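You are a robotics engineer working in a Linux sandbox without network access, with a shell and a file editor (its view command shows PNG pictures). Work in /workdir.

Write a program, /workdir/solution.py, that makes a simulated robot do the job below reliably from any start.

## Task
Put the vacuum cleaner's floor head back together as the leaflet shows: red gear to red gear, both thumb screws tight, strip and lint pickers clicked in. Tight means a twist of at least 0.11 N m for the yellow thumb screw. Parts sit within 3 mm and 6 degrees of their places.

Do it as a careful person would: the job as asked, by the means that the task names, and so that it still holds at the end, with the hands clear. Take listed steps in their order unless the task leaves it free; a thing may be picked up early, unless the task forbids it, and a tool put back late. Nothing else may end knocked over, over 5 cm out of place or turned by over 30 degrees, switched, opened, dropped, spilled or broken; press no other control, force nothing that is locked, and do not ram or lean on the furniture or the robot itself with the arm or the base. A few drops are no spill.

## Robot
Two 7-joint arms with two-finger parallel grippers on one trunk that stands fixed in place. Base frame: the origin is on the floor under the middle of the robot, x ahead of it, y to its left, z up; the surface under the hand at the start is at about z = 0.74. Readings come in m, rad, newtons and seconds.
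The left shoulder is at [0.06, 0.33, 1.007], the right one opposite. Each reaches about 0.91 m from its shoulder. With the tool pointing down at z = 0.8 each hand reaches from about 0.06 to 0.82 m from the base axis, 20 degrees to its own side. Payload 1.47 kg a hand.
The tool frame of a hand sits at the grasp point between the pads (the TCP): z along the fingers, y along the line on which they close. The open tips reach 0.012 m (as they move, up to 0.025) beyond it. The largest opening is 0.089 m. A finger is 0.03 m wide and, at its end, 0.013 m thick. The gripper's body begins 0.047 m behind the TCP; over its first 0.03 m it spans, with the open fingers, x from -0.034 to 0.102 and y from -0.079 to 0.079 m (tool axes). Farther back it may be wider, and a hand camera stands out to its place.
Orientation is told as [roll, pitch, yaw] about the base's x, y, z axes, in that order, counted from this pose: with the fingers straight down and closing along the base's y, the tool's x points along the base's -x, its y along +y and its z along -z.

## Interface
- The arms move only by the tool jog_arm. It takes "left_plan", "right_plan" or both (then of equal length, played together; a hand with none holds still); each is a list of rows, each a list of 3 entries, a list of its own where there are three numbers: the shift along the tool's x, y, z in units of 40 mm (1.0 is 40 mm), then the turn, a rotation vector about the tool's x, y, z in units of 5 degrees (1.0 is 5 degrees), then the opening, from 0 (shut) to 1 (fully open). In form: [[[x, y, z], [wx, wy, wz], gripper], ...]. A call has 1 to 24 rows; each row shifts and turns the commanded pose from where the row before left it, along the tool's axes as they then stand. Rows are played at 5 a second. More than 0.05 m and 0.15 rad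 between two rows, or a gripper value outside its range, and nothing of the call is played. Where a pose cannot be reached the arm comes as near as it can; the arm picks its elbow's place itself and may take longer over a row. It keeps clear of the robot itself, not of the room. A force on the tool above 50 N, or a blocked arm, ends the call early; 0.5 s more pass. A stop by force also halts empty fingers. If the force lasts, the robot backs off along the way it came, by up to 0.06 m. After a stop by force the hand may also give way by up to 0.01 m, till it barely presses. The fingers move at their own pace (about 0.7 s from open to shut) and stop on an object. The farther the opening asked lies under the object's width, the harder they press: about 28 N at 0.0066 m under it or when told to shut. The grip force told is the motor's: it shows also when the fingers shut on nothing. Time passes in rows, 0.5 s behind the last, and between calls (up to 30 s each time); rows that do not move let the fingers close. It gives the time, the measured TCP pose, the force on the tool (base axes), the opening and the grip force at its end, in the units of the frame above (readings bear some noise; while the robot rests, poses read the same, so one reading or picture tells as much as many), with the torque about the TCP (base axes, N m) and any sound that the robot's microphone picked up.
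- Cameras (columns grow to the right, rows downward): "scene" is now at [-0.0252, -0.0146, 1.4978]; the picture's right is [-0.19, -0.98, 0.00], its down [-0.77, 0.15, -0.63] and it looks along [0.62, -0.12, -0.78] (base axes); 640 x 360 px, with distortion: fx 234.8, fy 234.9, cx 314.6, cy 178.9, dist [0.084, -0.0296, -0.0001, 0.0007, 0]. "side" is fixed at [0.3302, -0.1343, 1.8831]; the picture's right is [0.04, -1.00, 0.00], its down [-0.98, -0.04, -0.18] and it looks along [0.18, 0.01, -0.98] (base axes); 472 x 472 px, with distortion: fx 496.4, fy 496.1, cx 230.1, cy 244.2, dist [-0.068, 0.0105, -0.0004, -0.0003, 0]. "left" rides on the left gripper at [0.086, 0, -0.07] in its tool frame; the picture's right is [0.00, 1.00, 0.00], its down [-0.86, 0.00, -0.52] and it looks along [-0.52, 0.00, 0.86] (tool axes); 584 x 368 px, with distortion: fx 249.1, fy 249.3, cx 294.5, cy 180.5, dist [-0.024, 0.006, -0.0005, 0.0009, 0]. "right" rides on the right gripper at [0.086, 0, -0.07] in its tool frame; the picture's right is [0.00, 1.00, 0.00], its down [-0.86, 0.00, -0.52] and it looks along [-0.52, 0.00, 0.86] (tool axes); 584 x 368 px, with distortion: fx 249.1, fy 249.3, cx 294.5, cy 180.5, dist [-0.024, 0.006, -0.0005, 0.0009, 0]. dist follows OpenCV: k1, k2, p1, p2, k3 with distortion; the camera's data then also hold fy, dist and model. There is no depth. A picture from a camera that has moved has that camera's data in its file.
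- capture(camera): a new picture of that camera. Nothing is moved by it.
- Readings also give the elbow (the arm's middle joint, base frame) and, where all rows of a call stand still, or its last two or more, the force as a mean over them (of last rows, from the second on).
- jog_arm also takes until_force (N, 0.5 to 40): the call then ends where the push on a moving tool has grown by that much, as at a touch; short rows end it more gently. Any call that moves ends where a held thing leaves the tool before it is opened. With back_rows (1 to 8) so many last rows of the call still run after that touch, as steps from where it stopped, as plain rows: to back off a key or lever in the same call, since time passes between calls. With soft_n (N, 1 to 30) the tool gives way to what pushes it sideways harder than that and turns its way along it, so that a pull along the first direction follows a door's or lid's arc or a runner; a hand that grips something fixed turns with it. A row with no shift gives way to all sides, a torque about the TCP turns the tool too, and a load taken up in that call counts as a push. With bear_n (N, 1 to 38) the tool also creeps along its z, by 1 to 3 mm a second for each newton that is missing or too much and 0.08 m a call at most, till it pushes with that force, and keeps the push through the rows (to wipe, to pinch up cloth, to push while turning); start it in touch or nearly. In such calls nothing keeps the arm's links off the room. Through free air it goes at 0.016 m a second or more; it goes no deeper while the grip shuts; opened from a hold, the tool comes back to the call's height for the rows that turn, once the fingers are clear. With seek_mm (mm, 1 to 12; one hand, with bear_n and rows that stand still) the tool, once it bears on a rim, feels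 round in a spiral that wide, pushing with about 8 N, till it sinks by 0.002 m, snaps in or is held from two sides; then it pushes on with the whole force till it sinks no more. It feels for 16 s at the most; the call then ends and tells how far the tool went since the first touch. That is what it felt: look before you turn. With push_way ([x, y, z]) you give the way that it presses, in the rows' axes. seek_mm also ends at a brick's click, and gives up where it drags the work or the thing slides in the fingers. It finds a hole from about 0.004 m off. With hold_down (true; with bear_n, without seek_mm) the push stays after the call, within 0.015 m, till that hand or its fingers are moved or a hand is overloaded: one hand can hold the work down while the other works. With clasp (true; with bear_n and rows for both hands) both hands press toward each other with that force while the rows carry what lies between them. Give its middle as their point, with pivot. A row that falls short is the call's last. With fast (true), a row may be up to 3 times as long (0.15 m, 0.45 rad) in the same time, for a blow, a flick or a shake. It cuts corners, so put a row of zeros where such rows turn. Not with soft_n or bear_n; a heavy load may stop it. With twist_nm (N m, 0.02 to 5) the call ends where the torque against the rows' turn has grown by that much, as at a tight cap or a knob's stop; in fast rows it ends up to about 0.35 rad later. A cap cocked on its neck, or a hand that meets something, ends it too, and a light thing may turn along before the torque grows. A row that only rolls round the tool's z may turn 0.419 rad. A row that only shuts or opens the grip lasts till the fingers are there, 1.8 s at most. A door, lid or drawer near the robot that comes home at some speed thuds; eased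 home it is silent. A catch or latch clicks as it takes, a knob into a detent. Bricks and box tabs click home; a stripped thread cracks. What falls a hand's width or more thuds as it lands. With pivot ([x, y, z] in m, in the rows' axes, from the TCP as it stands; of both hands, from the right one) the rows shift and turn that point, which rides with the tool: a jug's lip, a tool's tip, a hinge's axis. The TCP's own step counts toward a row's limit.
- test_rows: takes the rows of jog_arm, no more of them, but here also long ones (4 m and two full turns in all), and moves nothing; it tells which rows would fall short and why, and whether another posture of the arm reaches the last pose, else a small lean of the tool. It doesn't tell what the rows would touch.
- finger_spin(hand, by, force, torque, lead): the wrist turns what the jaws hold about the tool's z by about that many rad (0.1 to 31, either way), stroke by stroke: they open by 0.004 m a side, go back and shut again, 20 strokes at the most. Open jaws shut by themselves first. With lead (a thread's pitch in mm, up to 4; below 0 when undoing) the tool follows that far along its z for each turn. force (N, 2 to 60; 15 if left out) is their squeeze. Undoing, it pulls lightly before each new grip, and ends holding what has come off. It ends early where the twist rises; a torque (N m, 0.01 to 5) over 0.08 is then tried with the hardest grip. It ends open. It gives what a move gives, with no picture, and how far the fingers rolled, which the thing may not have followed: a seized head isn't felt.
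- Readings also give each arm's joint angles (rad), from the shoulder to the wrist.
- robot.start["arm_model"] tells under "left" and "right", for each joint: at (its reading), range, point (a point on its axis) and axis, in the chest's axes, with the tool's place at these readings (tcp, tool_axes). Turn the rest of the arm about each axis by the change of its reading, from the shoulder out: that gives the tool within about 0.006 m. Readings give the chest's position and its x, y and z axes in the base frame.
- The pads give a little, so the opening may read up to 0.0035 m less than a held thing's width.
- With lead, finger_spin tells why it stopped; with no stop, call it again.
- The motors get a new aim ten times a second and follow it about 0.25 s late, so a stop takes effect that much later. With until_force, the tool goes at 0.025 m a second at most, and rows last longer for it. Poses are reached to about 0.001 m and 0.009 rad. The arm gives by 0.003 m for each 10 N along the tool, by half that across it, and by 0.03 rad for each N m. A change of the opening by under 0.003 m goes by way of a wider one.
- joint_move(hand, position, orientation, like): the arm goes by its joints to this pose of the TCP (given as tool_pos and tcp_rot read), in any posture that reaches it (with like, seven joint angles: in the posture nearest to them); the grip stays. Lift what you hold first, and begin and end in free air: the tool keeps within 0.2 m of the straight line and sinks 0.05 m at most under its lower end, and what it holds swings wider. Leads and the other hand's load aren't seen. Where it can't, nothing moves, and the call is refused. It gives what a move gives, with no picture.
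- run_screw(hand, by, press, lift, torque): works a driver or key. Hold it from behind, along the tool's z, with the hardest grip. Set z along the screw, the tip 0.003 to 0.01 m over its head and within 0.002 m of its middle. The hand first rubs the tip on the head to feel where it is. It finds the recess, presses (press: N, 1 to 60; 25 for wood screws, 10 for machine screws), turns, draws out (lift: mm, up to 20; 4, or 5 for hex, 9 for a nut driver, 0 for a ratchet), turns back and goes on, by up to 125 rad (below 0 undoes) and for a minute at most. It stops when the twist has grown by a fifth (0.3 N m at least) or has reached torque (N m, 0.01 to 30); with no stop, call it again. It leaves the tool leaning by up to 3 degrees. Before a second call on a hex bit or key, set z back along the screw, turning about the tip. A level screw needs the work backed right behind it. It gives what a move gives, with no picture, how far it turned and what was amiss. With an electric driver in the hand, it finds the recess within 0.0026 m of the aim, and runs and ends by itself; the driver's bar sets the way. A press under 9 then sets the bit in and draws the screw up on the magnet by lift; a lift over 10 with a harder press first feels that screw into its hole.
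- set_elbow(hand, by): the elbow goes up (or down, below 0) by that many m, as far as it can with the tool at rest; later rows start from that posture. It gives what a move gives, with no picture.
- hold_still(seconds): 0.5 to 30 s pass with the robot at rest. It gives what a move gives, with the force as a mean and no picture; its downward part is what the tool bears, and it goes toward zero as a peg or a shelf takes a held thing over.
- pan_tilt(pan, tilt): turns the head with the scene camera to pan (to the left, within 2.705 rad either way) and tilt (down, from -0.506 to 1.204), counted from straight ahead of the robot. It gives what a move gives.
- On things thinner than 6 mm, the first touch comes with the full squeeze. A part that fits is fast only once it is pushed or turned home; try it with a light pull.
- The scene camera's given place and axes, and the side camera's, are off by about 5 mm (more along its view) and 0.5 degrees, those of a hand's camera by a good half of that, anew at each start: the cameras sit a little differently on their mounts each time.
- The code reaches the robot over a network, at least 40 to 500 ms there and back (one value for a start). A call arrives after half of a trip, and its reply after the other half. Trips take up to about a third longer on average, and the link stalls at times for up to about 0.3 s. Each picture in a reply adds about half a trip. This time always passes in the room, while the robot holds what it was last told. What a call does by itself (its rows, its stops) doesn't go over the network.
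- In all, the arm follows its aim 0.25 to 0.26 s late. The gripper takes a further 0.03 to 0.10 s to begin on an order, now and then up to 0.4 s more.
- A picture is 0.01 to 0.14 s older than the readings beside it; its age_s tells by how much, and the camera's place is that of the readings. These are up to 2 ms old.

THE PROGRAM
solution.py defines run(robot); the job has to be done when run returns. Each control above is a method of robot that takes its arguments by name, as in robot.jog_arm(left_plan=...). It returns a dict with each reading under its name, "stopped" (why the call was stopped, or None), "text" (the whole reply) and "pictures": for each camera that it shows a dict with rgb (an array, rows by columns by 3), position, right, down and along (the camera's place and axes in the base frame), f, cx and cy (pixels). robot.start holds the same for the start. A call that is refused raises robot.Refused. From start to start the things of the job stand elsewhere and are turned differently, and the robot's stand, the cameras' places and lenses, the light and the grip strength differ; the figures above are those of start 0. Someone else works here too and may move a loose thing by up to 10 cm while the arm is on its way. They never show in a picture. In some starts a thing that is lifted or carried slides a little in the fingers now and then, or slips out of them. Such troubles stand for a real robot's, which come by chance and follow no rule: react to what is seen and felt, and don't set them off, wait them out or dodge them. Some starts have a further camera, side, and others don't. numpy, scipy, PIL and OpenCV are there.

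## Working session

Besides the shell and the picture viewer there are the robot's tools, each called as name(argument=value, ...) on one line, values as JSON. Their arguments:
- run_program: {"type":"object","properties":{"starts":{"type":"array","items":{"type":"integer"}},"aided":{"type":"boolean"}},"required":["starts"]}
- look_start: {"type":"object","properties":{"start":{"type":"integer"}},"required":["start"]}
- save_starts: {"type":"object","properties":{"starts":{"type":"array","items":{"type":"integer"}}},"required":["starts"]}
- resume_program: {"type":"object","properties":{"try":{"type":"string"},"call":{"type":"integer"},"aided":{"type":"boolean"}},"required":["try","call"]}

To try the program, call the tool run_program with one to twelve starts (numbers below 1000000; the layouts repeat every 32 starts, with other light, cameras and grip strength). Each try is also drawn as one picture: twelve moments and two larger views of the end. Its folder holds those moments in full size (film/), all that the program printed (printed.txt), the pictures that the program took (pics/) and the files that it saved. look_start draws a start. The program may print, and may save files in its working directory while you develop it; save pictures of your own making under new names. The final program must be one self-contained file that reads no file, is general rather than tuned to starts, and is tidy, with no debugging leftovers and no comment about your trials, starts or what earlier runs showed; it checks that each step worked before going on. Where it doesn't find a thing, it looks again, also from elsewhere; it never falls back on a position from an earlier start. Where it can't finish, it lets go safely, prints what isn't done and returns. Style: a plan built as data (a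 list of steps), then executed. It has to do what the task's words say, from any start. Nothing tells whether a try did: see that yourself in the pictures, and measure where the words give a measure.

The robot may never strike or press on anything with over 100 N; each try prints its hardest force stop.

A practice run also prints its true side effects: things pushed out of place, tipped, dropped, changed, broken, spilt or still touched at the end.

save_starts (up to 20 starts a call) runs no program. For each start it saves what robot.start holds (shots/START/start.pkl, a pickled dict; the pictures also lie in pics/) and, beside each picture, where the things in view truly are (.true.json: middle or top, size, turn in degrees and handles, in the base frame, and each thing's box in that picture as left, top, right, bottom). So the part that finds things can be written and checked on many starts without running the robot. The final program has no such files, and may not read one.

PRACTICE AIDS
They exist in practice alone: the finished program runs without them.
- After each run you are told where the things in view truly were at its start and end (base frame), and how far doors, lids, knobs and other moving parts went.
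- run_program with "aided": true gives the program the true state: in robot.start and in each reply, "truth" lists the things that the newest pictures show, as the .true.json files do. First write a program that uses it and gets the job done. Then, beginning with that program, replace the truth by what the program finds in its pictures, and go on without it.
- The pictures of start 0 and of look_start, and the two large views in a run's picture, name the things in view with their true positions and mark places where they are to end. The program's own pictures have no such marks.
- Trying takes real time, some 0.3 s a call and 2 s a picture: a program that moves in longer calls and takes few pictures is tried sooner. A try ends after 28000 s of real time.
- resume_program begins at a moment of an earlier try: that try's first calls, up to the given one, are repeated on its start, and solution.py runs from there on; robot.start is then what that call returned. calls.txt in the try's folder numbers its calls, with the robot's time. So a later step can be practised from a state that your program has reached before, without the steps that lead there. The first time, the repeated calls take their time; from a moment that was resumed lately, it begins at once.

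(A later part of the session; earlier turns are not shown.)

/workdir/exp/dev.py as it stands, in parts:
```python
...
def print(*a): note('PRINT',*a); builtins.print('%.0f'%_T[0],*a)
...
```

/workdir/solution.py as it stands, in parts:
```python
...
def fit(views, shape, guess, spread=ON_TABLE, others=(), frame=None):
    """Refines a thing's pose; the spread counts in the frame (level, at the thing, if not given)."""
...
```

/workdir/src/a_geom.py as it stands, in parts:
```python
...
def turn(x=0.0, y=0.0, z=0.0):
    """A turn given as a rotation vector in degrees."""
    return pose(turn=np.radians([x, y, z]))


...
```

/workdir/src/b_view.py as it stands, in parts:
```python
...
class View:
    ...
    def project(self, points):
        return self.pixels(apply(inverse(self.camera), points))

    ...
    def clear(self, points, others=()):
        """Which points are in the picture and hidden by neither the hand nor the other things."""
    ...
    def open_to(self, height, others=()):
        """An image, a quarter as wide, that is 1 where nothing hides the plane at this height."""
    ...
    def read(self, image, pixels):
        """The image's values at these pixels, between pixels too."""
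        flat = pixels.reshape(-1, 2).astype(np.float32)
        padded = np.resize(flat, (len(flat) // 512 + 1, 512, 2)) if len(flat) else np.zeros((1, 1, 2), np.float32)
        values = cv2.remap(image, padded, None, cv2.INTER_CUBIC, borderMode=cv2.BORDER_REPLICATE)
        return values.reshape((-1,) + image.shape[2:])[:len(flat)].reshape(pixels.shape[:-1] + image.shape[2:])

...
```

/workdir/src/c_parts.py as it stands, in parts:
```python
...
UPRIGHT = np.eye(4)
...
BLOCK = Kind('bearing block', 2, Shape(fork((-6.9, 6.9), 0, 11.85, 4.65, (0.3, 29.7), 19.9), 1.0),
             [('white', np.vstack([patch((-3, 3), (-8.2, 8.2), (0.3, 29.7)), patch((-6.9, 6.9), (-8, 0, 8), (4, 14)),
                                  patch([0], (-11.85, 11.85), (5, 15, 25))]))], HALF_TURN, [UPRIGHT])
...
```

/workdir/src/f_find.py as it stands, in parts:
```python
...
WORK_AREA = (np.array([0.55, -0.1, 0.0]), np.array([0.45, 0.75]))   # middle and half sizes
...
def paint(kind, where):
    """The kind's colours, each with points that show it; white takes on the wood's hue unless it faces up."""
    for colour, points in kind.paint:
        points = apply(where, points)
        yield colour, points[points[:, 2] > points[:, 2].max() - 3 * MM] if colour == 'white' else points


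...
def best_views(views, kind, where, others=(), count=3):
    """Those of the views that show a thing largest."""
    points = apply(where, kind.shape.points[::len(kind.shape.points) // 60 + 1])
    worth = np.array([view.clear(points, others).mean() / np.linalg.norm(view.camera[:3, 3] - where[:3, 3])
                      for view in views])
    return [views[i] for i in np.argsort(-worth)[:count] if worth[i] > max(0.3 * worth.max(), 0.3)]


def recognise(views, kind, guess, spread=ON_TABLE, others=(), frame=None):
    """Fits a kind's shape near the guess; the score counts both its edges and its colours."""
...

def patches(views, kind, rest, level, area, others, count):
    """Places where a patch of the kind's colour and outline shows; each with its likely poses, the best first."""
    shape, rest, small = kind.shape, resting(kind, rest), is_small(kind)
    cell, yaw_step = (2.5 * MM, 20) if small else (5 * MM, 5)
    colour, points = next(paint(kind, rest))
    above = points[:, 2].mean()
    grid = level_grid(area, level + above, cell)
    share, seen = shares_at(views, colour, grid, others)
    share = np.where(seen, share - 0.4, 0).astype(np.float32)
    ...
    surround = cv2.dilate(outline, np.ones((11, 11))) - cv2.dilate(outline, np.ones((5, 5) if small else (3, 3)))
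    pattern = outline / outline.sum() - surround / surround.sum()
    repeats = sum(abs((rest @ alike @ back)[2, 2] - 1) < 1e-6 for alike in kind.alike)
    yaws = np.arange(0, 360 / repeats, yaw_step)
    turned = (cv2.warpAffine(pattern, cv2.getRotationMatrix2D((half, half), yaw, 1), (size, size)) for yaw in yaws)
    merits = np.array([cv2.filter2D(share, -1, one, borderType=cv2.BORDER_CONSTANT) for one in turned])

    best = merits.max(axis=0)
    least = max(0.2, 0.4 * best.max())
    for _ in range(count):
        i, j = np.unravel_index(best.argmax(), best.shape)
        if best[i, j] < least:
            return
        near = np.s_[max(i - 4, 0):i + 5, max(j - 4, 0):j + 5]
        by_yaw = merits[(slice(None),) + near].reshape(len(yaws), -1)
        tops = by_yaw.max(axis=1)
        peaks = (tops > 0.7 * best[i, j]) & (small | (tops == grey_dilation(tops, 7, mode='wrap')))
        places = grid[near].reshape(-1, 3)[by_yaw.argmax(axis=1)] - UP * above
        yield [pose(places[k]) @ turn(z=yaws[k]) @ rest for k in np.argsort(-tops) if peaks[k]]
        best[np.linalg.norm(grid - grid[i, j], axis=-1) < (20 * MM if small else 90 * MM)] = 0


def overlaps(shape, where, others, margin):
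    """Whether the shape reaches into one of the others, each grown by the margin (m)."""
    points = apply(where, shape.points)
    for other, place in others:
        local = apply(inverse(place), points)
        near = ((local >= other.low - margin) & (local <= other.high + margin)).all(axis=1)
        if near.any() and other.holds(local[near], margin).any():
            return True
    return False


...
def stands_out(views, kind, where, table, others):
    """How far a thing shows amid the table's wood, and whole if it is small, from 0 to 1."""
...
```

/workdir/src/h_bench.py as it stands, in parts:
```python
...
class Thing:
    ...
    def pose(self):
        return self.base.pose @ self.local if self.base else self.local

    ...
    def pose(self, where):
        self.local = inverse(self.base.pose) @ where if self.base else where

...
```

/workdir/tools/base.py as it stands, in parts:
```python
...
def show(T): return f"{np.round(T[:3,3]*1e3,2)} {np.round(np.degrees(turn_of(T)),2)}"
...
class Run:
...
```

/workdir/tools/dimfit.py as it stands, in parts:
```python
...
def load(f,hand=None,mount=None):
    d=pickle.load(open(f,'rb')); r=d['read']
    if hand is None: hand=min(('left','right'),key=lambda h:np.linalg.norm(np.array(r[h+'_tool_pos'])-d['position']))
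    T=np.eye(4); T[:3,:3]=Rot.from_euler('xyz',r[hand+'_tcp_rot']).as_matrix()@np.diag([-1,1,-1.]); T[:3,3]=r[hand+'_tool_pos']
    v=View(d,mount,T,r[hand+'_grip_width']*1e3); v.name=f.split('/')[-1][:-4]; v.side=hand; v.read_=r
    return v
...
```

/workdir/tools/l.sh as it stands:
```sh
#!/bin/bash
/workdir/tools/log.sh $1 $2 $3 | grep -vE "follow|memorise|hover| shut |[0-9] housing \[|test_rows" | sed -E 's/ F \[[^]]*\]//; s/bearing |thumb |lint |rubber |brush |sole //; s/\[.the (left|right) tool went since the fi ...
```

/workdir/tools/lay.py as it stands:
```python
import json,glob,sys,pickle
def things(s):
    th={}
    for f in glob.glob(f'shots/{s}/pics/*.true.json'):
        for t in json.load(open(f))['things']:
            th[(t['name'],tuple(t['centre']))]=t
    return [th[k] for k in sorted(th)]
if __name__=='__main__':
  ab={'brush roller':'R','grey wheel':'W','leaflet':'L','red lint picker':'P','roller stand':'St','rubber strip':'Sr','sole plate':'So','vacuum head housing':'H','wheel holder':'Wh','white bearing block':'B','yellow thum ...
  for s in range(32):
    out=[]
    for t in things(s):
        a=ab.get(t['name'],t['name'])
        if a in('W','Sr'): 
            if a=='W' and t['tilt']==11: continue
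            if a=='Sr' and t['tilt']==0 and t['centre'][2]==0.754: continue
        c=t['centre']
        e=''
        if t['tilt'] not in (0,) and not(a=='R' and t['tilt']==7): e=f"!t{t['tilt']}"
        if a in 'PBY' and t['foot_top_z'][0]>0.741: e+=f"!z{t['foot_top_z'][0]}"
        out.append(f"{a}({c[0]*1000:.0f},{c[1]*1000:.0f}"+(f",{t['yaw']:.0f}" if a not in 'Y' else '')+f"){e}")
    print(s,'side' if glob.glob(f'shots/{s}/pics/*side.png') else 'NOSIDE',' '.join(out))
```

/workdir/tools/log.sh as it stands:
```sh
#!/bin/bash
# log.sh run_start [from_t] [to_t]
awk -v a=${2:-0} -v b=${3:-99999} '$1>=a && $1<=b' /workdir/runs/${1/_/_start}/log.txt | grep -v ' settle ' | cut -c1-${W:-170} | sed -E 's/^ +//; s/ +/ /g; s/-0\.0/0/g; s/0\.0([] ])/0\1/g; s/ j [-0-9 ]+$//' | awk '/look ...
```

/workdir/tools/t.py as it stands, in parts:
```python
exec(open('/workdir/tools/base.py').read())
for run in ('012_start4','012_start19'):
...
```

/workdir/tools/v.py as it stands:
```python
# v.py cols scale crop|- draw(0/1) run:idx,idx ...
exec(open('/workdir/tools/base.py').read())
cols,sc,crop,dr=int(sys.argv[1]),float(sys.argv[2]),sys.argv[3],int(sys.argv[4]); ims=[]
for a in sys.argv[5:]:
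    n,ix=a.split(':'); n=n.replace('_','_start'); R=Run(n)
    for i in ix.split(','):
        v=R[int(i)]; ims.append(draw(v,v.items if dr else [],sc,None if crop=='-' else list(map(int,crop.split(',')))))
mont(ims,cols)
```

```bash
cd /workdir; tools/l.sh 021_1 95 232; grep -E "look #(11[0-9]|12[0-2]) " runs/021_start1/log.txt; grep -n "joint_move\|set_elbow" runs/021_start1/calls.txt | awk -F: '$1>800 && $1<900' | cut -c1-260 | head -12; sed -n 800,803p runs/021_start1/calls.txt | cut -c1-200; echo; grep -E "look #" runs/021_start6/log.txt | awk '$1>640 && $1<800'; tools/l.sh 021_6 630 800
```

```text
#11l 100.1 mount left [-0.1 2.2 -3.2][0 0.1 -0.2] H [330.7 -161.1 739.9][0 0 -88.8] 0.70
100.1 admit plate [388.9 -487.4 740][0 0 28.7] 0.65
100.1 admit roller stand [535.5 -170.6 740][0 0 -87.7] 0.54
100.1 admit wheel holder [427.0 151.4 740][0 0 -92.4] 0.50
100.1 admit roller [556.9 -170 770][0 0 -87.7] nest 0.57
100.1 admit strip [505.2 -172.0 745.0][0 0 -87.9] nest 0.57
100.1 admit wheel [449.3 115.4 768.0][0 0 -91.9] nest 0.89
100.1 admit wheel [453.6 185.3 768.0][0 0 -91.3] nest 0.87
100.1 doubt screw [392.8 191.4 746.0][0 0 -92.4] nest 0.00
100.1 admit screw [374.4 84.8 744.7][0 0 0] 0.74
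100.1 admit screw [536.3 127.8 740][0 0 0] 0.67
100.1 admit picker [226.1 -25.4 740][0 0 78.7] 0.62
100.1 admit picker [317.6 137.5 740][0 0 125.5] 0.60
100.1 admit block [452.3 265.8 740][0 0 145.4] 0.55
100.1 doubt block [582.0 560.4 740][0 0 -2.8] 0.23
#12r #13r #14r 149.5 inspect block [628.6 -56.9 758.0][0 0 0]
149.5 doubt block [636.7 -62.6 786.0][-92.7 3.7 -4.6] 0.36
#15r #16r 184.8 inspect block [629.4 -28.7 761.0][0 0 0]
184.8 doubt block [640.4 -30.4 793.3][-94.7 6.6 -2.4] 0.48
#17r #18r 217.1 inspect block [632.0 -91.0 761.0][0 0 80]
217.1 doubt block [640.4 -30.4 793.3][-94.7 6.6 -2.4] 0.48
217.1 admit block [640.4 -30.4 793.3][-94.7 6.6 -2.4] 0.48
217.1 ===== blocks into their sockets
217.1 TAKE block left cost 0.6 lean 0 w 24 [452.3 265.8 740][0 0 145.4]
1455.1 look #110 right j 33 15 1 125 -6 41 106
1491.0 look #111 right j 63 50 -0 77 -28 95 151
1498.5 look #112 right j 61 48 -1 86 -29 88 153
1508.4 look #113 right j 31 30 26 113 67 5 72
1572.0 look #114 left j 19 1 2 138 0 41 -162
1581.4 look #115 left j 18 8 2 139 -0 33 -162
1633.6 look #116 right j 23 -41 14 157 11 64 -153
1643.5 look #117 left j -19 -24 -26 146 -1 68 -145
1649.4 look #118 left j -20 -19 -25 162 -12 36 -142
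1656.3 look #119 left j -37 -24 -12 170 6 29 -62
1665.6 look #120 left j -64 -20 28 163 11 36 96
1701.7 look #121 left j -52 -13 7 153 8 49 20
1712.3 look #122 left j -50 -6 7 156 8 39 20
823:823 1628.2 s joint_move
834:834 1642.3 s set_elbow
840:840 1648.2 s set_elbow
851:851 1664.4 s set_elbow
875:875 1726.7 s set_elbow
897:897 1789.1 s set_elbow
800 1578.0 s jog_arm
801 1579.0 s jog_arm
802 1580.2 s jog_arm
803 1581.4 s jog_arm

 649.3 look #60 right j -73 -51 76 126 51 79 175
 664.2 look #61 right j 6 9 4 114 8 71 -152
 668.5 look #62 right j 8 10 5 130 -0 40 -150
 674.6 look #63 right j 10 5 -0 140 14 30 -66
 682.0 look #64 right j 19 9 -4 132 -4 39 105
 728.9 look #65 left j -127 -56 156 61 5 72 -68
 736.4 look #66 left j -125 -57 153 70 7 62 -75
 784.1 look #67 right j 10 -6 9 130 2 57 -147
 792.4 look #68 left j -18 -23 -26 145 -1 69 -145
 797.3 look #69 left j 4 -23 -7 148 6 69 -152
635.6 LETGO wheel [500.7 -228.3 808.8][23.0 -21.4 92.1]
637.7 PRINT the right hand was held up on its way: let go in practice
637.7 DROPPED wheel [501.0 -242.9 849.2][-151.8 -5.6 1.5]
#61r #62r #63r #64r 682.0 inspect wheel [496.3 -229.7 754.0][0 0 80]
682.0 admit wheel [494.3 -230.2 757.7][25.7 62.8 -39.3] 0.86
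682.0 TAKE wheel left cost 12.5 lean 17 w 40 [604.2 -26.3 753.2][44.0 -56.3 66.8]
#65l 728.9 confirm wheel [2.6 8.8 0][0 0 -5.2] 0.70
738.5 carry lean 50 stop 0.0
752.0 PRINT the left arm cannot unwind: it found no way there; nothing moved
752.0 carry lean 50 stop 0.0
752.0 PRINT the left arm cannot unwind: it found no way there; nothing moved
752.0 carry lean 50 stop 0.0
752.0 PRINT the left arm cannot unwind: it found no way there; nothing moved
752.0 PRINT the left arm cannot unwind: it found no way there; nothing moved
770.7 heard: thud
#68l #69l 
```

```bash
cd /workdir && tools/l.sh 021_6 2000 2110 | tail -8;  tools/l.sh 021_6 2925 3045 | tail -9; echo ==== 7; tools/l.sh 021_7 330 540; echo ==== 16; tools/l.sh 021_16 655 1100; python3 -c "
import pickle,numpy as np
d=pickle.load(open('shots/0/start.pkl','rb'))
print(np.degrees(d['arm_model']['left']['range']).round().tolist())"; for f in runs/020*/log.txt runs/021*/log.txt; do awk '/look #/{j=$8<0?-$8:$8; if(j>60)n++; m++}END{printf "%d/%d ",n,m}' $f; done
```

```text
2021.3 doubt wheel [630.8 31.5 768.0][0 0 -90.1] nest 0.45
#195r #196r #197r 2050 inspect wheel [496.8 -220.3 776.0][0 0 0]
2050 doubt wheel [630.8 31.5 768.0][0 0 -90.1] nest 0.45
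2050 admit wheel [630.8 31.5 768.0][0 0 -90.1] nest 0.45
2050 TAKE wheel left cost 0.6 lean 0 w 14 [630.8 31.5 768.0][0 0 -90.1]
#198l 2095.5 confirm wheel holder [0.9 0.1 0][0 0 0.1] 0.67
2095.5 confirm wheel [7.6 5.1 0][0 0 -6.0] 0.00
2095.5 PRINT the wheel is not where it was
#283r #284r #285r 2964.3 inspect wheel [497.5 -95.7 778.0][0 0 0]
2964.3 doubt wheel [630.4 108.2 768.0][0 0 -90.4] nest 0.32
#286r #287r #288r 2995.5 inspect wheel [546.7 -82.0 781.0][0 0 100]
2995.5 doubt wheel [629.6 30.7 768.0][0 0 -89.9] nest 0.46
2995.5 admit wheel [629.6 30.7 768.0][0 0 -89.9] nest 0.46
2995.5 TAKE wheel left cost 0.6 lean 0 w 14 [629.6 30.7 768.0][0 0 -89.9]
#289l 3040.9 confirm wheel holder [0.7 0.3 0][0 0 0] 0.70
3040.9 confirm wheel [8.6 5.1 0][0 0 -7.8] 0.00
3040.9 PRINT the wheel is not where it was
==== 7
330.9 carry lean 0 stop 0.0
334.9 LETGO block [369.7 133.5 766.1][0.3 -0.1 -123.2]
337.2 PRINT the right hand was held up on its way: let go in practice
337.2 DROPPED block [368.1 130.8 825.1][-158.3 -85.4 0.1]
#29l #30l #31l #32l 376.0 inspect block [379.5 173.5 752.0][0 0 0]
376.0 admit block [368.8 173.1 746.9][-126.6 -1.4 -126.6] 0.79
376.0 TAKE block left cost 18.5 lean 50 w 24 [368.8 173.1 746.9][-126.6 -1.4 -126.6]
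#33l 410.8 confirm block [-0.2 -0.2 0][0 0 -0.4] 0.79
423.9 carry lean 40 stop 0.0
439.4 touch [0.7 -1.0 0][-0.1 0 0] w 24.1 STOP
442.6 TAKE block left cost 0.5 lean 0 w 24 [420.5 184.8 740][0 0 43.8]
#36l 448.1 confirm block [0.1 -1.5 0][0 0 0.7] 0.54
461.4 carry lean 0 stop 0.0
478.1 touch [0.1 -0.2 0.2][-0.1 0 -0.1] w 24.1 STOP
493.9 press [0.5 -0.4 0.1][-0.2 0 0] w 0 
495.7 FELT block [0.1] ''
496.8 PRINT no finger gets at the part
521.8 PRINT no finger gets at the part
538.8 PRINT no finger gets at the part
==== 16
661.6 LETGO wheel [535.8 -128.6 804.8][-19.7 -23.4 -78.8]
663.6 PRINT the left hand was held up on its way: let go in practice
663.6 DROPPED wheel [531.5 -114.4 846.4][-14.2 171.7 -43.1]
#60r 680.1 confirm wheel holder [-0.9 0.2 0][0 0 0] 0.69
#61r #62r #63r 696.6 inspect wheel [495.7 -221.4 777.0][0 0 20]
696.6 doubt wheel [494.7 -230.6 756.7][-1.2 7.4 18.8] 0.16
#64r #65r #66r 732.4 inspect wheel [620.5 -219.7 752.0][0 0 80]
732.4 doubt wheel [612.7 -229.1 753.2][-73.6 -34.3 -112.4] 0.54
732.4 admit wheel [612.7 -229.1 753.2][-73.6 -34.3 -112.4] 0.54
732.4 TAKE wheel left cost 0.7 lean 0 w 14 [627.4 154.7 768.0][0 0 -89.6]
#67l 772.5 confirm wheel holder [0.5 0.2 0][0 0 0.1] 0.57
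772.5 confirm wheel [0.6 0.4 0][0 0 -1.1] 0.57
784.3 carry lean 0 stop 0.0
791.7 LETGO wheel [499.4 -56.3 826.9][-24.4 20.2 99.2]
793.6 PRINT the left hand was held up on its way: let go in practice
793.6 DROPPED wheel [495.2 -43.4 868.3][151.6 15.0 3.7]
#70r #71r #72r #73r 827.0 inspect wheel [497.8 -39.5 754.0][0 0 100]
827.0 admit wheel [491.7 -37.4 763.7][23.4 -20.2 96.3] 0.74
827.0 TAKE wheel left cost 8.4 lean 7 w 40 [491.7 -37.4 763.7][23.4 -20.2 96.3]
#74l 874.0 confirm wheel [-0.1 0.7 0][0 0 -0.4] 0.71
887.6 bad grip [1.0 -0.2 1.5][-0.1 -0.1 0.6] w 43.3 
890.3 PRINT the fingers did not get the wheel
#76r #77r #78r #79r 922.9 inspect wheel [494.4 -40.5 754.0][0 0 100]
922.9 admit wheel [490.1 -37.3 763.8][18.3 22.6 -76.5] 0.58
922.9 TAKE wheel left cost 8.1 lean 17 w 40 [490.1 -37.3 763.8][18.3 22.6 -76.5]
#80l 969.6 confirm wheel [-0.3 0.6 0][0 0 0] 0.73
987.7 carry lean 10 stop 0.0
994.1 confirm wheel holder [0.4 2.7 0][0 0 0.2] 0.00
994.1 PRINT the wheel holder is not where it was
994.1 carry lean 10 stop 0.0
1006.0 touch [0.6 -1.4 42.2][-0.1 0.1 -0.1] w 42.8 STOP
1024.9 housing sought [126.7 122.1 0][0 0 -11.9] 0.24
#87l #88l 1052.5 doubt wheel holder [603.9 162.6 740][0 0 88.2] 0.08
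#89l #90l 1062.1 doubt wheel holder [604.1 120.4 740][0 0 -90] 0.20
#91l 1067.8 doubt wheel holder [604.1 190.7 740][0 0 -89.8] 0.26
#92l 1072.9 admit wheel holder [604.5 120.6 740][0 0 -90.1] 0.94
1072.9 doubt wheel [625.4 156.2 768.0][0 0 -90.2] nest 0.00
#93l #94l #95l 1094.4 inspect wheel [608.3 83.1 754.0][0 0 100]
1094.4 doubt wheel [595.7 80 791.6][3.0 -2.6 98.1] 0.33
[[-175.0, 175.0], [-116.0, 118.0], [-175.0, 175.0], [-3.0, 181.0], [-175.0, 175.0], [-95.0, 178.0], [-175.0, 175.0]]
1/88 1/92 1/101 1/124 3/427 2/588 4/327 1/50 
```

```bash
cd /workdir && export OMP_NUM_THREADS=1; grep -c DROPPED runs/021*/log.txt; grep -c LETGO runs/021*/log.txt; tools/log.sh 021_16 969 1010 | cut -c1-140; python3 tools/v.py 3 0.72 - 0 021_1:6,7,8
```

```text
runs/021_start1/log.txt:5
runs/021_start16/log.txt:5
runs/021_start6/log.txt:4
runs/021_start7/log.txt:2
runs/021_start1/log.txt:5
runs/021_start16/log.txt:5
runs/021_start6/log.txt:4
runs/021_start7/log.txt:2
#80l 969.6 confirm wheel [-0.3 0.6 0][0 0 0] 0.73
984.7 shut [0.3 -0.1 0.1][-0.1 0 0] F [0.4 0.2 0] w 42.0 
#81l 985.8 memorise [2.6 0.4 -1.1][0 1.3 0]
987.7 carry lean 10 stop 0.0
#82l 994.1 follow [2.8 0 -3.4][0 -3.7 0] score 0.36 gain 0.01 of 0.22
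994.1 confirm wheel holder [0.4 2.7 0][0 0 0.2] 0.00
994.1 PRINT the wheel holder is not where it was
994.1 carry lean 10 stop 0.0
#83l 998.0 follow [2.8 0.1 -4.0][0 -4.0 0] score 0.36 gain 0.01 of 0.27
1004.6 hover [0.2 -0.9 42.2][-0.1 0.4 0.1] F [-3.8 0.7 -0.3] w 42.8 
1006.0 touch [0.6 -1.4 42.2][-0.1 0.1 -0.1] F [-3.5 0.7 2.3] w 42.8 STOP
```

View /workdir/view/a.png

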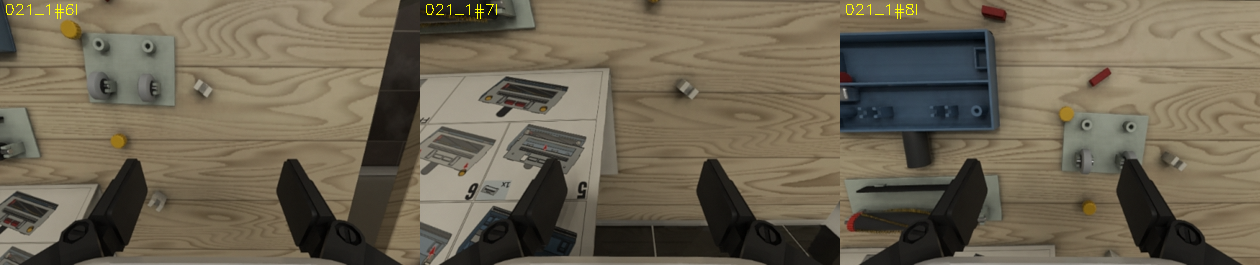

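```bash
cd /workdir && export OMP_NUM_THREADS=1; cat > /tmp/a.py <<'E'
exec(open('/workdir/tools/base.py').read())
R=Run('021_start1'); V=[R[i] for i in (0,1,2,6,7,8)]
th=[t for t in R[12].things if t.kind is not BLOCK]; oth=[t.body for t in th]
for g in patches(V,BLOCK,UPRIGHT,.74,WORK_AREA,oth,8):
    rough=max((recognise(V,BLOCK,x,(11,11,0,0,0,10),oth) for x in g),key=lambda f:f.score)
    print(show(g[0]),len(g),show(rough.pose),'%.2f'%rough.score,'%.2f'%stands_out(V,BLOCK,rough.pose,.74,oth))
T=pose((.6516,.1809,.74))@turn(z=143.7)
for v in V:
    p=next(paint(BLOCK,T))[1]; c=v.clear(p,oth)
    print(v.name,c,np.round(v.read(v.tones,v.project(p))-v.lens.wood,2).tolist() if c.any() else '', v.read(v.open_to(.77,oth),v.project(p)/4) if c.any() else '')
f=recognise(V,BLOCK,T,(3,3,0,0,0,4),oth); print(f.score,fit(best_views(V,BLOCK,T,oth),BLOCK.shape,T,(3,3,0,0,0,4),oth).score)
E
python3 /tmp/a.py
```

```text
[452.5 265.  740. ] [  0.   0. 140.] 7 [452.33 265.8  740.  ] [  0.    0.  145.3] 0.55 1.00
[ 832.5 -647.5  740. ] [0. 0. 0.] 5 [ 830.98 -635.75  740.  ] [0.   0.   1.16] 0.23 1.00
[582.5 535.  740. ] [0. 0. 0.] 5 [583.4  525.73 740.  ] [0. 0. 4.] 0.16 1.00
[917.5 227.5 740. ] [0. 0. 0.] 4 [907.55 234.03 740.  ] [  0.     0.   137.75] 0.08 1.00
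[917.5 185.  740. ] [0. 0. 0.] 3 [912.34 170.86 740.  ] [ 0.   0.  20.2] 0.11 1.00
[582.5 572.5 740. ] [0. 0. 0.] 5 [581.87 560.38 740.  ] [ 0.    0.   -2.94] 0.23 1.00
[917.5 195.  740. ] [0. 0. 0.] 3 [922.42 206.03 740.  ] [  0.     0.   157.39] 0.10 1.00
[ 910. -645.  740.] [0. 0. 0.] 3 [ 914.26 -661.58  740.  ] [ 0.    0.   -0.46] 0.22 0.61
021_1#0r [False False False False]  
021_1#1r [ True  True  True  True] [[0.3100000023841858, -0.1899999976158142, -0.029999999329447746], [0.33000001311302185, -0.1899999976158142, -0.019999999552965164], [0.3400000035762787, -0.20000000298023224, -0.019999999552965164], [0.3400000035762787, -0.1899999976158142, -0.019999999552965164]] [1. 1. 1. 1.]
021_1#2r [ True  True  True  True] [[0.3100000023841858, -0.18000000715255737, -0.019999999552965164], [0.3199999928474426, -0.1899999976158142, -0.019999999552965164], [0.3100000023841858, -0.17000000178813934, -0.019999999552965164], [0.3400000035762787, -0.1899999976158142, -0.019999999552965164]] [ 0.87075835 -0.01142852  1.1292696   0.8713589 ]
021_1#6l [ True  True  True  True] [[0.10000000149011612, -0.1599999964237213, -0.019999999552965164], [0.10000000149011612, -0.1599999964237213, -0.019999999552965164], [0.07000000029802322, -0.18000000715255737, -0.019999999552965164], [0.10999999940395355, -0.17000000178813934, -0.009999999776482582]] [1.        1.0834274 1.        0.7786661]
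021_1#7l [ True  True  True  True] [[0.25, -0.1899999976158142, -0.019999999552965164], [0.27000001072883606, -0.1899999976158142, -0.019999999552965164], [0.27000001072883606, -0.18000000715255737, -0.019999999552965164], [0.25999999046325684, -0.18000000715255737, -0.019999999552965164]] [1. 1. 1. 1.]
021_1#8l [False False False False]  
0.5704277430082658 0.5704277430082658
```

```bash
cd /workdir && export OMP_NUM_THREADS=1; cat > /tmp/a.py <<'E'
exec(open('/workdir/tools/base.py').read())
import inspect,time
src=open('/workdir/src/f_find.py').read(); i=src.index('def patches'); j=src.index('def overlaps')
exec(src[i:j].replace("        near = np.s_","        print('   merit %.2f'%best[i,j],grid[i,j].round(3))\n        near = np.s_").replace("least = max(0.2, 0.4 * best.max())","least=0.1"))
R=Run('021_start1'); V=[R[i] for i in (0,1,2,6,7,8)]
th=[t for t in R[12].things if t.kind is not BLOCK]; oth=[t.body for t in th]
t=time.time(); list(patches(V,BLOCK,UPRIGHT,.74,WORK_AREA,oth,22)); print(time.time()-t)
E
python3 /tmp/a.py
```

```text
   merit 0.93 [0.452 0.265 0.77 ]
   merit 0.84 [ 0.832 -0.648  0.77 ]
   merit 0.82 [0.582 0.535 0.77 ]
   merit 0.81 [0.918 0.228 0.77 ]
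   merit 0.81 [0.918 0.185 0.77 ]
   merit 0.80 [0.582 0.573 0.77 ]
   merit 0.80 [0.918 0.205 0.77 ]
   merit 0.79 [ 0.91  -0.645  0.77 ]
   merit 0.79 [0.65 0.18 0.77]
   merit 0.79 [0.92 0.34 0.77]
   merit 0.78 [0.92 0.36 0.77]
   merit 0.77 [ 0.91  -0.688  0.77 ]
   merit 0.77 [ 0.91  -0.722  0.77 ]
   merit 0.77 [0.915 0.103 0.77 ]
   merit 0.76 [ 0.91  -0.747  0.77 ]
   merit 0.76 [0.92 0.38 0.77]
   merit 0.75 [0.918 0.155 0.77 ]
   merit 0.75 [ 0.878 -0.635  0.77 ]
   merit 0.74 [ 0.91  -0.665  0.77 ]
   merit 0.73 [0.915 0.135 0.77 ]
   merit 0.72 [0.92 0.4  0.77]
   merit 0.72 [ 0.635 -0.325  0.77 ]
4.760409355163574
```

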